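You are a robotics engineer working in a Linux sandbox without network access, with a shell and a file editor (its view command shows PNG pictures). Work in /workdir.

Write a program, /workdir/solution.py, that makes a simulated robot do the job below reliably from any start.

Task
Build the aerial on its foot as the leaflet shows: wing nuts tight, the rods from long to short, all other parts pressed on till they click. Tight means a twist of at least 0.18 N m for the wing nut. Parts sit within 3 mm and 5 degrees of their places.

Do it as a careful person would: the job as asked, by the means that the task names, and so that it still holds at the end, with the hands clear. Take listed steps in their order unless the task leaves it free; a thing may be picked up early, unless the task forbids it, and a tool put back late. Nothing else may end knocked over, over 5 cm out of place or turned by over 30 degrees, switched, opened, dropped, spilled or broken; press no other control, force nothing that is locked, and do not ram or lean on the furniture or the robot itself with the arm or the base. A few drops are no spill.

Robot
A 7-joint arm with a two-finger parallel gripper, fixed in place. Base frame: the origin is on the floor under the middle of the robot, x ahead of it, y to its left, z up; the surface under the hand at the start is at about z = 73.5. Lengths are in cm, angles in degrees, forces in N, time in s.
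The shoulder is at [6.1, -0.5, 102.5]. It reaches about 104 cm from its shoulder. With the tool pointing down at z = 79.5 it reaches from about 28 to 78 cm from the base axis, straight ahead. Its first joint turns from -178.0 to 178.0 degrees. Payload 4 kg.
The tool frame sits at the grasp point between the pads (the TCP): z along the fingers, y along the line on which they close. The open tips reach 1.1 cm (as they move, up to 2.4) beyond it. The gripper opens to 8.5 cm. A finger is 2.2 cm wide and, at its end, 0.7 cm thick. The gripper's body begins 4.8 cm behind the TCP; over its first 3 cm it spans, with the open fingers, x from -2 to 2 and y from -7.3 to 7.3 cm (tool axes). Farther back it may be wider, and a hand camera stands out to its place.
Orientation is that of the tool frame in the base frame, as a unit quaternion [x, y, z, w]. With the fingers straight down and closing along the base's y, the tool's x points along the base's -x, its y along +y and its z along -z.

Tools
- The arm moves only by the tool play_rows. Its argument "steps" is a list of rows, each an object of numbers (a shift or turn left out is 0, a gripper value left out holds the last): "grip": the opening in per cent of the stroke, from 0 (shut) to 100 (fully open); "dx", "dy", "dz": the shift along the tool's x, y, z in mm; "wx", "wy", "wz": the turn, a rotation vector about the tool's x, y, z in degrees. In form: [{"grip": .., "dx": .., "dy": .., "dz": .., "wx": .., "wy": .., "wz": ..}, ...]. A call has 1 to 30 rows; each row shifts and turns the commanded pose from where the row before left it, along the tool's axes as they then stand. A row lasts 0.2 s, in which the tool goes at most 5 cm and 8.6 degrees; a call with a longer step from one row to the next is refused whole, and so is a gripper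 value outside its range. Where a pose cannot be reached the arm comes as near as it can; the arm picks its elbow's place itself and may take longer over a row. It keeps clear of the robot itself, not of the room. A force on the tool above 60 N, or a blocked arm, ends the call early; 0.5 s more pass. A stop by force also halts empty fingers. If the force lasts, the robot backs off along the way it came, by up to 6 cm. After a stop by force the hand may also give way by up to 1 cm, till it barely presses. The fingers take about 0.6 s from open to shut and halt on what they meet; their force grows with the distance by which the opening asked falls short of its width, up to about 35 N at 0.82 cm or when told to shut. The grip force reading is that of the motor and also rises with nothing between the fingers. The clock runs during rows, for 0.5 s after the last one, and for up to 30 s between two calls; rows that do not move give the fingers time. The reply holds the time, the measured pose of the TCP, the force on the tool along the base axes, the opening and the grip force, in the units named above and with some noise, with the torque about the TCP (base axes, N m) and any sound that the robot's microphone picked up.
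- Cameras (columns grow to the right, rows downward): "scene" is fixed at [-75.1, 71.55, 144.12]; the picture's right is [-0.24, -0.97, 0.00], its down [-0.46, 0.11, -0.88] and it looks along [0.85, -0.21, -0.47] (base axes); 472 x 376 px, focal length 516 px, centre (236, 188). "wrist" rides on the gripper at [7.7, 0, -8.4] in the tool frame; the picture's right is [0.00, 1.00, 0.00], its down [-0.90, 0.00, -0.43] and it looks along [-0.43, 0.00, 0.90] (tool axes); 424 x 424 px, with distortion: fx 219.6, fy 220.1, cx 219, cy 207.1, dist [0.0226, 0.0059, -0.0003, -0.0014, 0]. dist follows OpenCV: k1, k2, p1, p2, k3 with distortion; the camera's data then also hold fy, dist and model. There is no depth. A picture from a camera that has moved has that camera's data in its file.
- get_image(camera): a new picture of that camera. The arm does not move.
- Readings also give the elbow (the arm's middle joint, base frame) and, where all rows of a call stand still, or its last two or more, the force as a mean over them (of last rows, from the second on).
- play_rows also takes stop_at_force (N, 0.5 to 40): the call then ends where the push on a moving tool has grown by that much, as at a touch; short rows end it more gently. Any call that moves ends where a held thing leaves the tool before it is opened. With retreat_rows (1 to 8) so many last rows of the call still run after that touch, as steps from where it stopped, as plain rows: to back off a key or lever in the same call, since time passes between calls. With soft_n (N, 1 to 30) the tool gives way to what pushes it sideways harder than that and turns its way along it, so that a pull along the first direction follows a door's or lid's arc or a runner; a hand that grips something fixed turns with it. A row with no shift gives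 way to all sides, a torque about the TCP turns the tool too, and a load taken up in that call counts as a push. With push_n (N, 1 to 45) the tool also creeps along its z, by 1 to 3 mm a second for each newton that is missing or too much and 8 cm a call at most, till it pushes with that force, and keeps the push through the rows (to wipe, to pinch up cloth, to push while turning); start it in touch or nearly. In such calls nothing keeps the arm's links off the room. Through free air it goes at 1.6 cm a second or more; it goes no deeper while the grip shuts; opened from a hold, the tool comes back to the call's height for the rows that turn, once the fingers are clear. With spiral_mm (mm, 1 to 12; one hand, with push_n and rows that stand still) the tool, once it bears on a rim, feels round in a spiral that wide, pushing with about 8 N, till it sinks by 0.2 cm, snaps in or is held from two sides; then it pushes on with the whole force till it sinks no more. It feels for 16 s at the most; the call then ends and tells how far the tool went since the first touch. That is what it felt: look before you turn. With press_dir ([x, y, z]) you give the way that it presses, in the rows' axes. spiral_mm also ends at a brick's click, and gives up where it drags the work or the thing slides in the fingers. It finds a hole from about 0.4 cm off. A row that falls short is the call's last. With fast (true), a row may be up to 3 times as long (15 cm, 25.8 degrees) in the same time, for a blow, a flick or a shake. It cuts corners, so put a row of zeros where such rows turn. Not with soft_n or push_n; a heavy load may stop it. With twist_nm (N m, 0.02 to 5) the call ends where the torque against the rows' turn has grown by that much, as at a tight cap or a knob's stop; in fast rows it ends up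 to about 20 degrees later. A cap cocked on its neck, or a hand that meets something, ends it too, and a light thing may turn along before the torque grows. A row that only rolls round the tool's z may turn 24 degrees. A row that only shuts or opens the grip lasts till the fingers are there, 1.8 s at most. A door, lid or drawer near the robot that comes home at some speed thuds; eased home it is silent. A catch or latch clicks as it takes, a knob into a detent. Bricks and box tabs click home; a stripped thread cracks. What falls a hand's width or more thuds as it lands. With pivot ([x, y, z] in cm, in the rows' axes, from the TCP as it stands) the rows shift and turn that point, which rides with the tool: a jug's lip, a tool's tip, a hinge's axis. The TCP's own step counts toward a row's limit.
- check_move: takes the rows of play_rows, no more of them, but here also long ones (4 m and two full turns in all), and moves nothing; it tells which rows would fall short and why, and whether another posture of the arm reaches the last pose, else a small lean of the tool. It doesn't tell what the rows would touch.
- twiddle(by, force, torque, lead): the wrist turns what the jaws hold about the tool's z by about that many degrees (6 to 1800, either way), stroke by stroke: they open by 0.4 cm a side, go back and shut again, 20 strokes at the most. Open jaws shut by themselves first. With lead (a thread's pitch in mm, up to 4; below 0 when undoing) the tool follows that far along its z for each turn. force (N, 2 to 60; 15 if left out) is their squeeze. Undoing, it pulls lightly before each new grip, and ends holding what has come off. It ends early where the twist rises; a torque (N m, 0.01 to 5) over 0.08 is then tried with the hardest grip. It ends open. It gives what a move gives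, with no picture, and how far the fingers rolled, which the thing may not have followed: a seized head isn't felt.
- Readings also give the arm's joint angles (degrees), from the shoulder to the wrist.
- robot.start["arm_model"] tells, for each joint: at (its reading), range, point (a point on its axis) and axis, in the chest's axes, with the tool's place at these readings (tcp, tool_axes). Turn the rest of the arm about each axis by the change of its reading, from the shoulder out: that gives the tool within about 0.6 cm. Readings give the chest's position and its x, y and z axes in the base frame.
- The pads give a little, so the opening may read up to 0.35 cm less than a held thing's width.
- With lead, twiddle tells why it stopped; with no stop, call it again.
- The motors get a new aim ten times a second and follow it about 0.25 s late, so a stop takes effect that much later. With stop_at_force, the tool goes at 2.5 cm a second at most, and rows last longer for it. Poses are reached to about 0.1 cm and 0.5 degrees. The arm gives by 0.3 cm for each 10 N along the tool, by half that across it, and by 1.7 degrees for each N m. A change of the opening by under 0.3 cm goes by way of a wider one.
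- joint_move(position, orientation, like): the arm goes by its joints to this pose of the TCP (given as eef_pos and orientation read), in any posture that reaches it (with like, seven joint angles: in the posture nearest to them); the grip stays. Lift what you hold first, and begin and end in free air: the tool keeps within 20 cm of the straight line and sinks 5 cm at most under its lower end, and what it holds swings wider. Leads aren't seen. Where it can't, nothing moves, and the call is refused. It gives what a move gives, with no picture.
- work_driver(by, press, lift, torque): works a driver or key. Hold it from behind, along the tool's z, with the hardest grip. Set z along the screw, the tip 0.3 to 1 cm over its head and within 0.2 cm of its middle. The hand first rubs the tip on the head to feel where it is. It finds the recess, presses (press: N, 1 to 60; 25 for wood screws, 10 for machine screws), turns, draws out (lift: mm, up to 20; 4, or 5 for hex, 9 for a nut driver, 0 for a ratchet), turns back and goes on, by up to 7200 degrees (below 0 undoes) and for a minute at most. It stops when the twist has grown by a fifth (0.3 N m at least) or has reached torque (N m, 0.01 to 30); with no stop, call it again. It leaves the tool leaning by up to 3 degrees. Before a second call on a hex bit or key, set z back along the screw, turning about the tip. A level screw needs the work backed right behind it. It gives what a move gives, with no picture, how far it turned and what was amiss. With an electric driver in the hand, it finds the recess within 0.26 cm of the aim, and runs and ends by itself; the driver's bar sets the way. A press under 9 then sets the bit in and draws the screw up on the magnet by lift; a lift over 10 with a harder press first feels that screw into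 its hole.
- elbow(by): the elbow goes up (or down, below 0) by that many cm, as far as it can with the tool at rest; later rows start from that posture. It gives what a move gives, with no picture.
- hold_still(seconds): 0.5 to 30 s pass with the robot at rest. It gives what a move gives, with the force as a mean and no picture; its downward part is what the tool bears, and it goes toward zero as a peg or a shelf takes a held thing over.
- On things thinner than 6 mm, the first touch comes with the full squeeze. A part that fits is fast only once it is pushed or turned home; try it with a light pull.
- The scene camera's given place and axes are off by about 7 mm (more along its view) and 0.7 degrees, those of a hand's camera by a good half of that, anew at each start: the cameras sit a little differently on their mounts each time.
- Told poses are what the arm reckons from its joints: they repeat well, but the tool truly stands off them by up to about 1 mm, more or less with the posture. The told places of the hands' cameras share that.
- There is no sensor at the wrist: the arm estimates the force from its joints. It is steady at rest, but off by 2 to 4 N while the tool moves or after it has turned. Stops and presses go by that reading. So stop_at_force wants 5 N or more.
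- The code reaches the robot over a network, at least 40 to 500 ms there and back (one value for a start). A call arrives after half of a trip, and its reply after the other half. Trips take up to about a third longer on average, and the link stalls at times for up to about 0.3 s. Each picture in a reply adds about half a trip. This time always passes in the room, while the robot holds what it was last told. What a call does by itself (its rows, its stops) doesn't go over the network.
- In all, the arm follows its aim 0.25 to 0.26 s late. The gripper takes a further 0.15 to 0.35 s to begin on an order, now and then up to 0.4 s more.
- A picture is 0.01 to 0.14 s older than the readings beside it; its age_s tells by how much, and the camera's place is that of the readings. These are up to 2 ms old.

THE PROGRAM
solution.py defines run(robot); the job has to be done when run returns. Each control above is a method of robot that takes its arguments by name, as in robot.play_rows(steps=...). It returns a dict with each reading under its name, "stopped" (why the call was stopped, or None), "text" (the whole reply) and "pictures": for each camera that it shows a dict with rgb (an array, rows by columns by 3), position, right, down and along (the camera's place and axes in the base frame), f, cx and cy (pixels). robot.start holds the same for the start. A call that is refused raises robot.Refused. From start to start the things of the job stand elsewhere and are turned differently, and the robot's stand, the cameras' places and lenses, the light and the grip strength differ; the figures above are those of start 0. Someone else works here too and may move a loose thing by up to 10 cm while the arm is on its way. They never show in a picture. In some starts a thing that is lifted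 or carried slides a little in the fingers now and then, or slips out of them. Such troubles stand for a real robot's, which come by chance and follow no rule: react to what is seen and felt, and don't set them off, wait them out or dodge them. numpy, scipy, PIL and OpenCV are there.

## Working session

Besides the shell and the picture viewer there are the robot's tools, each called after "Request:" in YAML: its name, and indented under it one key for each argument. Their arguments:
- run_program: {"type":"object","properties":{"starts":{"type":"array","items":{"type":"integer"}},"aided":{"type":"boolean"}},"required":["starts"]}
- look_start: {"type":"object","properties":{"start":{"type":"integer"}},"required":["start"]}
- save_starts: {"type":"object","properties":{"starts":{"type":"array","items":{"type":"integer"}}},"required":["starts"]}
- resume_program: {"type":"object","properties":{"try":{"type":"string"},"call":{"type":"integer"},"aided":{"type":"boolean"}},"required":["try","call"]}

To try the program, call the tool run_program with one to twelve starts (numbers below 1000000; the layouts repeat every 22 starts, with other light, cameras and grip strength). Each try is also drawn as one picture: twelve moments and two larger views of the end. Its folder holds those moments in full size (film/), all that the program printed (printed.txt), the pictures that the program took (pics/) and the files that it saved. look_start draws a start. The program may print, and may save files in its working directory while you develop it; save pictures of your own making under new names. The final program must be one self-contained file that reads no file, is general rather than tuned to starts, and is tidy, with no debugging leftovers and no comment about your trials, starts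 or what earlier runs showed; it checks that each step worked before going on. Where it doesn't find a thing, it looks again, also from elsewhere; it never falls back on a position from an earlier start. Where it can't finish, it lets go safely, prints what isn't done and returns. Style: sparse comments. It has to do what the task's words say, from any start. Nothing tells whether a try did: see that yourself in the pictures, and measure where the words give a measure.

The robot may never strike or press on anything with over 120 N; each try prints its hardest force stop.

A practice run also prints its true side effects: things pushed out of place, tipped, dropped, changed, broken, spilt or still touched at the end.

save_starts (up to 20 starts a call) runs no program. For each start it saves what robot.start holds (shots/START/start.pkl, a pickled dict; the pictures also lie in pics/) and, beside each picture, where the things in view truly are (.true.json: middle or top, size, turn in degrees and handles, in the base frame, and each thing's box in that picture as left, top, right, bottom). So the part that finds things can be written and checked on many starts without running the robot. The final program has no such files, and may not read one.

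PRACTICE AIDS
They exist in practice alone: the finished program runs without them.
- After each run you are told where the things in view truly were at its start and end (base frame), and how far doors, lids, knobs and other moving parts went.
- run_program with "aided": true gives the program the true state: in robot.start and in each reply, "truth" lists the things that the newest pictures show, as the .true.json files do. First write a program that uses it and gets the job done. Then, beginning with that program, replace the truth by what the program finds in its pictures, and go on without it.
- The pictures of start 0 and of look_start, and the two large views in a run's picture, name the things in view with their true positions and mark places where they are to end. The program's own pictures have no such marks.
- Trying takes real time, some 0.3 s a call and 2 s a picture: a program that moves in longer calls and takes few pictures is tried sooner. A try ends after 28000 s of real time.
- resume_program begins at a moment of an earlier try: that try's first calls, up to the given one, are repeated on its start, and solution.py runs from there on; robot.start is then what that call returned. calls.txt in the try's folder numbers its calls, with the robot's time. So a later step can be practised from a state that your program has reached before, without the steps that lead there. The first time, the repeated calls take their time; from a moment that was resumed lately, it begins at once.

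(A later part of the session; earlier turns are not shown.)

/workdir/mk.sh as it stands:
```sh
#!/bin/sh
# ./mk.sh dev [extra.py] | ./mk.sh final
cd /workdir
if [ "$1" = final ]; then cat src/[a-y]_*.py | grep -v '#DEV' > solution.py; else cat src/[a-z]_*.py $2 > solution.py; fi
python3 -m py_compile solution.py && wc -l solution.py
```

Request:
run_program:
  starts: [86,87,88,89,90,91,92,93]
  aided: true

```text
start 86: the program ran to its end; ended at 1848 s after 998 calls; force stops 0; side effects: none; picture: runs/043_start86/film.png
truly, at the start (base frame, cm): aerial foot middle [39.0, 35.9, 80.0], turned -44.0 degrees; boom saddle middle [27.6, 43.6, 75.3], turned -44.0 degrees; aerial boom middle [29.1, 26.0, 75.3], turned -44.0 degrees; clamp plate middle [54.6, 30.3, 75.0], turned 157.0 degrees; wing nut middle [22.6, 57.2, 75.5], turned -49.0 degrees; wing nut middle [62.6, 29.9, 75.5], turned 180.0 degrees; reflector rod middle [4.8, 70.0, 74.6], turned 88.0 degrees; dipole loop middle [34.9, 58.5, 75.8], turned -136.0 degrees; balun block middle [46.0, 47.0, 75.6], turned -65.0 degrees; dipole cover middle [18.4, 62.7, 75.3], turned 78.0 degrees; long director rod middle [63.5, 7.8, 75.7], turned -44.0 degrees; long director rod middle [60.0, 19.6, 75.7], turned -44.0 degrees; medium director rod middle [53.2, 17.8, 75.7], turned -44.0 degrees; medium director rod middle [65.1, 14.6, 75.7], turned -44.0 degrees; short director rod middle [66.3, -4.0, 74.6], turned -12.0 degrees; short director rod middle [76.5, 4.7, 74.6], turned 5.0 degrees
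truly, at the end (base frame, cm): aerial foot middle [39.0, 36.0, 80.0], turned -45.0 degrees; boom saddle middle [39.0, 35.9, 81.9], turned -45.0 degrees; aerial boom middle [38.3, 36.7, 82.7], turned -45.0 degrees; clamp plate middle [39.0, 36.0, 83.9], turned 134.0 degrees; wing nut middle [37.2, 34.2, 85.3], turned 35.0 degrees; wing nut middle [40.8, 37.7, 85.3], turned 134.0 degrees; reflector rod middle [24.9, 50.1, 83.8], turned 135.0 degrees; dipole loop middle [29.0, 46.0, 83.9], turned 135.0 degrees; dipole cover middle [29.0, 46.0, 86.0], turned -45.0 degrees; long director rod middle [32.8, 42.2, 83.8], turned -45.0 degrees; long director rod middle [35.8, 39.2, 83.8], turned -45.0 degrees; medium director rod middle [42.3, 32.7, 83.8], turned -45.0 degrees; medium director rod middle [45.4, 29.6, 83.8], turned -45.0 degrees; short director rod middle [48.5, 26.5, 83.8], turned -45.0 degrees; short director rod middle [51.6, 23.3, 83.8], turned 135.0 degrees; beige work board middle [36.6, 33.5, 74.0], turned -44.0 degrees
Not mounted: nothing.
Wing nuts tight: 2 of 2. Clicks missing: 0.

start 87: the program ran to its end; ended at 2614 s after 1059 calls; force stops 0; side effects: none; picture: runs/043_start87/film.png
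truly, at the start (base frame, cm): aerial foot middle [50.0, 26.0, 80.0], turned -45.0 degrees; boom saddle middle [40.2, 49.5, 75.3], turned -19.0 degrees; aerial boom middle [40.0, 16.1, 75.3], turned -45.0 degrees; clamp plate middle [57.8, 14.6, 75.0], turned -45.0 degrees; wing nut middle [52.9, 41.6, 75.5], turned 61.0 degrees; wing nut middle [46.5, 42.4, 75.5], turned -130.0 degrees; reflector rod middle [21.0, 43.9, 75.7], turned -55.0 degrees; dipole loop middle [16.6, 56.5, 74.8], turned 143.0 degrees; balun block middle [37.3, 55.5, 75.6], turned 78.0 degrees; dipole cover middle [26.0, 20.4, 75.3], turned 36.0 degrees; long director rod middle [89.1, -0.8, 74.6], turned 150.0 degrees; long director rod middle [70.8, 9.4, 75.7], turned -45.0 degrees; medium director rod middle [64.0, 7.7, 75.7], turned -45.0 degrees; medium director rod middle [71.3, -11.5, 75.7], turned -95.0 degrees; short director rod middle [79.8, 5.5, 75.7], turned 131.0 degrees; short director rod middle [69.1, 2.6, 75.7], turned -45.0 degrees
truly, at the end (base frame, cm): aerial foot middle [47.4, 26.0, 80.8], turned 4.0 degrees; boom saddle middle [47.6, 26.0, 82.6], turned 3.0 degrees; aerial boom middle [47.2, 27.4, 83.5], turned -42.0 degrees; clamp plate middle [41.0, 29.6, 75.0], turned 128.0 degrees; wing nut middle [23.7, 34.7, 75.5], turned -166.0 degrees; wing nut middle [41.8, 24.4, 75.2], turned 37.0 degrees; reflector rod middle [21.0, 43.9, 75.7], turned -55.0 degrees; dipole loop middle [16.6, 56.5, 74.8], turned 143.0 degrees; balun block middle [37.3, 55.5, 75.6], turned 78.0 degrees; dipole cover middle [26.0, 20.4, 75.3], turned 36.0 degrees; long director rod middle [89.1, -0.8, 74.6], turned 150.0 degrees; long director rod middle [69.5, -3.6, 75.7], turned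 -75.0 degrees; medium director rod middle [58.6, -3.9, 75.7], turned -45.0 degrees; medium director rod middle [71.3, -11.5, 75.7], turned -95.0 degrees; short director rod middle [79.8, 5.5, 75.7], turned 131.0 degrees; short director rod middle [69.1, 2.6, 75.7], turned -45.0 degrees
Not mounted: wing nut, dipole, reflector, balun, cover, long rod, long rod, medium rod, medium rod, short rod, short rod.
Wing nuts tight: 0 of 2. Clicks missing: 0.

start 88: the program ran to its end; ended at 3166 s after 1723 calls; force stops 0; side effects: none; picture: runs/043_start88/film.png
truly, at the start (base frame, cm): aerial foot middle [45.2, 37.1, 80.0], turned -45.0 degrees; boom saddle middle [33.8, 44.8, 75.3], turned -45.0 degrees; aerial boom middle [35.3, 27.2, 75.3], turned -45.0 degrees; clamp plate middle [50.8, 50.8, 75.0], turned -146.0 degrees; wing nut middle [39.2, 61.3, 75.5], turned 92.0 degrees; wing nut middle [61.5, 30.9, 75.5], turned -167.0 degrees; reflector rod middle [24.2, 63.9, 75.7], turned -32.0 degrees; dipole loop middle [12.9, 71.4, 74.7], turned 122.0 degrees; balun block middle [39.4, 53.9, 75.6], turned 143.0 degrees; dipole cover middle [32.3, 57.4, 75.3], turned 169.0 degrees; long director rod middle [61.7, 5.6, 75.7], turned -60.0 degrees; long director rod middle [66.1, 20.7, 75.7], turned -45.0 degrees; medium director rod middle [63.2, 25.8, 75.7], turned 138.0 degrees; medium director rod middle [75.3, 20.9, 75.7], turned 141.0 degrees; short director rod middle [75.5, 7.2, 75.7], turned 142.0 degrees; short director rod middle [84.4, 3.9, 74.6], turned 126.0 degrees
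truly, at the end (base frame, cm): aerial foot middle [45.4, 36.5, 80.0], turned -52.0 degrees; boom saddle middle [45.4, 36.4, 81.9], turned -52.0 degrees; aerial boom middle [44.7, 37.3, 82.7], turned -52.0 degrees; clamp plate middle [45.4, 36.4, 83.9], turned -53.0 degrees; wing nut middle [47.4, 38.0, 85.3], turned 117.0 degrees; wing nut middle [43.5, 34.9, 85.3], turned -137.0 degrees; reflector rod middle [33.1, 52.2, 83.8], turned -52.0 degrees; dipole loop middle [36.7, 47.6, 83.9], turned 128.0 degrees; balun block middle [37.7, 49.5, 75.6], turned -93.0 degrees; dipole cover middle [36.7, 47.6, 86.0], turned -52.0 degrees; long director rod middle [40.0, 43.4, 83.8], turned -52.0 degrees; long director rod middle [42.5, 40.0, 83.8], turned -52.0 degrees; medium director rod middle [48.1, 32.8, 83.8], turned 128.0 degrees; medium director rod middle [50.8, 29.3, 83.8], turned 128.0 degrees; short director rod middle [53.5, 25.8, 83.8], turned 128.0 degrees; short director rod middle [56.2, 22.3, 83.8], turned 128.0 degrees
Not mounted: nothing.
Wing nuts tight: 2 of 2. Clicks missing: 0.

start 89: the program ran to its end; ended at 2191 s after 958 calls; force stops 0; side effects: none; picture: runs/043_start89/film.png
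truly, at the start (base frame, cm): aerial foot middle [42.9, 33.0, 80.0], turned -45.0 degrees; boom saddle middle [31.6, 40.8, 75.3], turned -45.0 degrees; aerial boom middle [32.9, 23.2, 75.3], turned -45.0 degrees; clamp plate middle [50.7, 21.7, 75.0], turned -45.0 degrees; wing nut middle [18.9, 65.8, 75.5], turned 1.0 degrees; wing nut middle [72.1, 24.8, 75.5], turned 103.0 degrees; reflector rod middle [40.0, 52.3, 75.7], turned 47.0 degrees; dipole loop middle [23.1, 62.6, 75.8], turned 138.0 degrees; balun block middle [27.5, 17.3, 75.6], turned -157.0 degrees; dipole cover middle [7.7, 62.6, 74.8], turned 176.0 degrees; long director rod middle [73.5, 10.6, 75.7], turned -43.0 degrees; long director rod middle [63.7, 16.5, 75.7], turned -45.0 degrees; medium director rod middle [60.0, 19.2, 75.7], turned -50.0 degrees; medium director rod middle [68.8, 11.4, 75.7], turned -45.0 degrees; short director rod middle [73.4, 0.2, 74.6], turned 156.0 degrees; short director rod middle [62.0, 9.7, 75.7], turned -45.0 degrees
truly, at the end (base frame, cm): aerial foot middle [43.0, 33.1, 80.0], turned -46.0 degrees; boom saddle middle [43.0, 33.1, 81.9], turned -46.0 degrees; aerial boom middle [42.3, 33.9, 82.7], turned -45.0 degrees; clamp plate middle [42.9, 33.0, 83.9], turned -47.0 degrees; wing nut middle [44.7, 34.8, 85.3], turned 137.0 degrees; wing nut middle [41.2, 31.3, 85.3], turned -152.0 degrees; reflector rod middle [29.0, 47.4, 83.8], turned -45.0 degrees; dipole loop middle [33.1, 43.2, 83.9], turned -45.0 degrees; dipole cover middle [33.1, 43.2, 86.0], turned 134.0 degrees; long director rod middle [39.8, 36.4, 83.8], turned -45.0 degrees; long director rod middle [36.9, 39.4, 83.8], turned -46.0 degrees; medium director rod middle [46.3, 29.8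, 83.8], turned -45.0 degrees; medium director rod middle [49.3, 26.7, 83.8], turned -46.0 degrees; short director rod middle [55.5, 20.4, 83.8], turned 135.0 degrees; short director rod middle [52.4, 23.6, 83.8], turned -46.0 degrees; beige work board middle [40.4, 30.6, 74.0], turned -45.0 degrees
Not mounted: nothing.
Wing nuts tight: 2 of 2. Clicks missing: 0.

start 90: the program did not end by itself; ended at 18894 s after 10423 calls; force stops 0; side effects: ae director2 is still touched; picture: runs/043_start90/film.png
truly, at the start (base frame, cm): aerial foot middle [46.4, 29.5, 80.0], turned -45.0 degrees; boom saddle middle [38.3, 45.1, 75.3], turned -147.0 degrees; aerial boom middle [36.5, 19.7, 75.3], turned -45.0 degrees; clamp plate middle [54.2, 18.2, 75.0], turned -45.0 degrees; wing nut middle [38.1, 55.8, 75.5], turned 54.0 degrees; wing nut middle [64.7, 24.1, 75.5], turned 145.0 degrees; reflector rod middle [25.7, 64.6, 75.7], turned -46.0 degrees; dipole loop middle [23.1, 52.8, 75.8], turned -45.0 degrees; balun block middle [48.1, 45.4, 75.6], turned 166.0 degrees; dipole cover middle [10.7, 59.7, 74.2], turned 58.0 degrees; long director rod middle [70.6, 1.1, 75.7], turned -45.0 degrees; long director rod middle [67.2, 13.0, 75.7], turned -45.0 degrees; medium director rod middle [60.5, 11.3, 75.7], turned -45.0 degrees; medium director rod middle [72.3, 7.9, 75.7], turned -45.0 degrees; short director rod middle [74.7, -7.7, 74.6], turned -6.0 degrees; short director rod middle [65.5, 6.2, 75.7], turned -45.0 degrees
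truly, at the end (base frame, cm): aerial foot middle [47.2, 32.3, 80.0], turned -68.0 degrees; boom saddle middle [47.3, 32.3, 81.9], turned 112.0 degrees; aerial boom middle [46.9, 33.3, 82.7], turned -69.0 degrees; clamp plate middle [47.2, 32.3, 83.9], turned -69.0 degrees; wing nut middle [44.9, 31.3, 85.3], turned -10.0 degrees; wing nut middle [49.5, 33.2, 85.3], turned 135.0 degrees; reflector rod middle [28.3, 52.9, 76.7], turned 150.0 degrees; dipole loop middle [22.4, 50.8, 76.0], turned -69.0 degrees; balun block middle [33.6, 51.6, 75.6], turned -151.0 degrees; dipole cover middle [10.7, 59.7, 74.2], turned 58.0 degrees; long director rod middle [32.9, 37.1, 75.7], turned -75.0 degrees; long director rod middle [70.4, 18.5, 75.7], turned -60.0 degrees; medium director rod middle [49.0, 28.1, 83.8], turned -68.0 degrees; medium director rod middle [72.4, 7.9, 75.7], turned -45.0 degrees; short director rod middle [74.7, -7.7, 74.6], turned -6.0 degrees; short director rod middle [65.6, 6.2, 75.7], turned -45.0 degrees

start 91: the program ran to its end; ended at 2215 s after 1033 calls; force stops 0; side effects: none; picture: runs/043_start91/film.png
truly, at the start (base frame, cm): aerial foot middle [53.5, 29.5, 80.0], turned -45.0 degrees; boom saddle middle [42.2, 37.3, 75.3], turned -45.0 degrees; aerial boom middle [43.5, 19.7, 75.3], turned -45.0 degrees; clamp plate middle [61.3, 18.2, 75.0], turned -45.0 degrees; wing nut middle [31.5, 37.1, 75.5], turned 46.0 degrees; wing nut middle [75.2, 25.8, 75.5], turned -59.0 degrees; reflector rod middle [34.3, 64.2, 75.7], turned 137.0 degrees; dipole loop middle [30.2, 52.8, 75.8], turned -45.0 degrees; balun block middle [41.1, 56.7, 75.6], turned -66.0 degrees; dipole cover middle [20.9, 52.6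, 75.3], turned -2.0 degrees; long director rod middle [78.0, -5.8, 75.7], turned -14.0 degrees; long director rod middle [83.1, 22.4, 75.5], turned -28.0 degrees; medium director rod middle [67.5, 11.3, 75.7], turned -45.0 degrees; medium director rod middle [79.4, 7.9, 75.7], turned -45.0 degrees; short director rod middle [92.0, 0.7, 74.6], turned 34.0 degrees; short director rod middle [47.3, 7.2, 75.7], turned -133.0 degrees
truly, at the end (base frame, cm): aerial foot middle [53.5, 29.4, 80.0], turned -45.0 degrees; boom saddle middle [53.5, 29.4, 81.9], turned -45.0 degrees; aerial boom middle [52.7, 30.1, 82.7], turned -46.0 degrees; clamp plate middle [53.4, 29.4, 83.9], turned 134.0 degrees; wing nut middle [55.3, 31.2, 85.3], turned -64.0 degrees; wing nut middle [51.7, 27.7, 85.3], turned 33.0 degrees; reflector rod middle [39.6, 43.7, 83.8], turned 134.0 degrees; dipole loop middle [43.6, 39.5, 83.9], turned -45.0 degrees; dipole cover middle [43.6, 39.5, 86.0], turned -46.0 degrees; long director rod middle [50.3, 32.6, 83.8], turned -46.0 degrees; long director rod middle [47.4, 35.6, 83.8], turned -46.0 degrees; medium director rod middle [56.7, 26.0, 83.8], turned -46.0 degrees; medium director rod middle [59.8, 22.9, 83.8], turned -46.0 degrees; short director rod middle [65.9, 16.5, 83.8], turned 134.0 degrees; short director rod middle [62.8, 19.7, 83.8], turned -46.0 degrees; beige work board middle [51.0, 27.0, 74.0], turned -45.0 degrees
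Not mounted: nothing.
Wing nuts tight: 2 of 2. Clicks missing: 0.

start 92: the program ran to its end; ended at 1542 s after 891 calls; force stops 0; side effects: none; picture: runs/043_start92/film.png
truly, at the start (base frame, cm): aerial foot middle [57.1, 26.0, 80.0], turned -45.0 degrees; boom saddle middle [45.7, 33.7, 75.3], turned -45.0 degrees; aerial boom middle [47.1, 16.1, 75.3], turned -45.0 degrees; clamp plate middle [64.8, 14.7, 75.0], turned -45.0 degrees; wing nut middle [70.8, 32.8, 75.5], turned 140.0 degrees; wing nut middle [75.2, 19.6, 75.5], turned -173.0 degrees; reflector rod middle [31.4, 57.4, 75.7], turned -38.0 degrees; dipole loop middle [33.7, 49.3, 75.8], turned -45.0 degrees; balun block middle [35.8, 16.2, 75.6], turned -61.0 degrees; dipole cover middle [26.3, 61.2, 74.2], turned -56.0 degrees; long director rod middle [81.2, -2.4, 75.7], turned -45.0 degrees; long director rod middle [88.0, 17.5, 75.5], turned 143.0 degrees; medium director rod middle [71.1, 7.7, 75.7], turned -45.0 degrees; medium director rod middle [82.9, 4.3, 75.7], turned -45.0 degrees; short director rod middle [95.2, -4.8, 74.6], turned -42.0 degrees; short director rod middle [76.2, 2.6, 75.7], turned -45.0 degrees
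truly, at the end (base frame, cm): aerial foot middle [57.0, 25.9, 80.0], turned -46.0 degrees; boom saddle middle [57.1, 25.9, 81.9], turned -46.0 degrees; aerial boom middle [56.3, 26.7, 82.7], turned -46.0 degrees; clamp plate middle [56.9, 25.9, 83.9], turned -46.0 degrees; wing nut middle [58.8, 27.7, 85.3], turned 117.0 degrees; wing nut middle [55.2, 24.2, 85.3], turned -153.0 degrees; reflector rod middle [43.1, 40.2, 83.8], turned -45.0 degrees; dipole loop middle [47.2, 36.0, 83.9], turned -45.0 degrees; dipole cover middle [47.2, 36.0, 86.0], turned -46.0 degrees; long director rod middle [53.9, 29.2, 83.8], turned -45.0 degrees; long director rod middle [50.9, 32.2, 83.8], turned 134.0 degrees; medium director rod middle [60.3, 22.6, 83.8], turned -46.0 degrees; medium director rod middle [63.4, 19.4, 83.8], turned -45.0 degrees; short director rod middle [69.5, 13.2, 83.8], turned -46.0 degrees; short director rod middle [66.5, 16.3, 83.8], turned -46.0 degrees; beige work board middle [54.6, 23.5, 74.0], turned -45.0 degrees
Not mounted: nothing.
Wing nuts tight: 2 of 2. Clicks missing: 0.

start 93: the program ran to its end; ended at 2829 s after 1048 calls; force stops 0; side effects: ae nut0 on the floor; picture: runs/043_start93/film.png
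truly, at the start (base frame, cm): aerial foot middle [50.0, 33.0, 80.0], turned -45.0 degrees; boom saddle middle [38.7, 40.8, 75.3], turned -45.0 degrees; aerial boom middle [40.0, 23.2, 75.3], turned -45.0 degrees; clamp plate middle [69.4, 31.4, 75.0], turned 30.0 degrees; wing nut middle [32.8, 20.1, 75.5], turned 79.0 degrees; wing nut middle [78.3, 20.5, 75.5], turned -131.0 degrees; reflector rod middle [22.0, 61.0, 75.7], turned -45.0 degrees; dipole loop middle [26.6, 56.4, 75.8], turned -45.0 degrees; balun block middle [34.3, 46.6, 75.6], turned 110.0 degrees; dipole cover middle [38.2, 52.4, 75.3], turned -10.0 degrees; long director rod middle [74.2, 4.6, 75.7], turned -45.0 degrees; long director rod middle [90.0, 5.6, 74.6], turned 153.0 degrees; medium director rod middle [64.0, 14.8, 75.7], turned -45.0 degrees; medium director rod middle [75.9, 11.4, 75.7], turned -45.0 degrees; short director rod middle [81.0, 6.3, 75.7], turned -45.0 degrees; short director rod middle [69.1, 9.7, 75.7], turned -45.0 degrees
truly, at the end (base frame, cm): aerial foot middle [50.0, 33.0, 80.0], turned -45.0 degrees; boom saddle middle [50.0, 33.0, 81.9], turned -45.0 degrees; aerial boom middle [49.2, 33.8, 82.7], turned -45.0 degrees; clamp plate middle [49.9, 33.0, 83.9], turned -45.0 degrees; wing nut middle [48.2, 31.3, 85.3], turned 147.0 degrees; reflector rod middle [22.0, 61.0, 75.7], turned -45.0 degrees; dipole loop middle [26.6, 56.4, 75.8], turned -45.0 degrees; balun block middle [20.2, 41.5, 75.6], turned 105.0 degrees; dipole cover middle [27.7, 49.2, 75.3], turned 30.0 degrees; long director rod middle [74.2, 4.6, 75.7], turned -45.0 degrees; long director rod middle [90.0, 5.6, 74.6], turned 153.0 degrees; medium director rod middle [44.9, 17.2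, 75.7], turned -45.0 degrees; medium director rod middle [51.8, 10.2, 75.7], turned -30.0 degrees; short director rod middle [81.0, 6.3, 75.7], turned -45.0 degrees; short director rod middle [69.1, 9.7, 75.7], turned -45.0 degrees; beige work board middle [47.5, 30.6, 74.0], turned -45.0 degrees
Not mounted: wing nut, dipole, reflector, balun, cover, long rod, long rod, medium rod, medium rod, short rod, short rod.
Wing nuts tight: 0 of 2. Clicks missing: 0.
```

```bash
cd /workdir && ./mk.sh final && awk 'length>120' solution.py; grep -E "TROUBLE|FAIL|DROP" runs/043_start90/log.txt | cut -c1-90 | head -40; grep -E "TROUBLE" runs/043_start90/log.txt | sed 's/.*TROUBLE//' | sort | uniq -c | sort -rn | head -5; grep -E "FAIL" runs/043_start*/log.txt
```

```text
2107 solution.py
 111 #16 DROP saddle 0.00 [-17 5.26 17]
 111 #16 TROUBLE dropped
 336 #43 DROP boom 0.50 [-.79 -6.97 17]
 336 #43 TROUBLE dropped
 406 #54 DROP clamp plate 0.70 [-8.28 -5.39 17]
 406 #54 TROUBLE dropped
 528 #69 DROP wing nut 0.70 [6.08 1.01 17]
 528 #69 TROUBLE dropped
1058 #93 DROP dipole 0.90 [-16 .78 18]
1058 #93 TROUBLE dropped
1336 #118 TROUBLE the dipole does not go on
1546 #136 TROUBLE the dipole does not go on
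1754 #154 TROUBLE the dipole does not go on
1965 #172 TROUBLE the dipole does not go on
2168 #190 TROUBLE the dipole does not go on
2381 #208 TROUBLE the dipole does not go on
2600 #226 TROUBLE the dipole does not go on
2809 #244 TROUBLE the dipole does not go on
3022 #262 TROUBLE the dipole does not go on
3229 #280 TROUBLE the dipole does not go on
3437 #298 TROUBLE the dipole does not go on
3640 #316 TROUBLE the dipole does not go on
3838 #334 TROUBLE the dipole does not go on
4050 #352 TROUBLE the dipole does not go on
4253 #370 TROUBLE the dipole does not go on
4459 #388 TROUBLE the dipole does not go on
4671 #406 TROUBLE the dipole does not go on
4887 #424 TROUBLE the dipole does not go on
5084 #442 TROUBLE the dipole does not go on
5084 #442 FAIL dipole
5123 #445 DROP reflector 1.00 [-20 -.42 18]
5123 #445 TROUBLE dropped
5284 #463 TROUBLE the rod in the hand is not the reflector
5496 #482 TROUBLE the reflector does not go on
5539 #487 TROUBLE the reflector has slid in the fingers
5607 #495 TROUBLE the fingers met something beside the reflector
5817 #508 TROUBLE the reflector is not where it was seen
5869 #518 TROUBLE the reflector is not where it was seen
5938 #529 TROUBLE the fingers met something beside the reflector
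5996 #540 TROUBLE the reflector is not where it was seen
     37  the long rod does not go on
     19  the dipole does not go on
     18  the medium rod does not go on
      8  the reflector is not where it was seen
      7  dropped
runs/043_start87/log.txt:2590 #287 FAIL wing nut
runs/043_start88/log.txt:2462 #384 FAIL balun
runs/043_start90/log.txt:5084 #442 FAIL dipole
runs/043_start90/log.txt:6987 #663 FAIL reflector
runs/043_start90/log.txt:11015 #1017 FAIL long rod
runs/043_start90/log.txt:15105 #1377 FAIL long rod
runs/043_start93/log.txt:2829 #340 FAIL wing nut
```

```bash
cd /workdir && mv solution.py later_unverified.py && cp runs/039_start100/solution.py solution.py && for d in runs/039_start*; do cmp solution.py $d/solution.py; done; python3 -m py_compile solution.py && wc -l solution.py; grep -nE "#DEV|\bopen\(|pickle|truth" solution.py || echo "no dev leftovers"
```

```text
2092 solution.py
no dev leftovers
```

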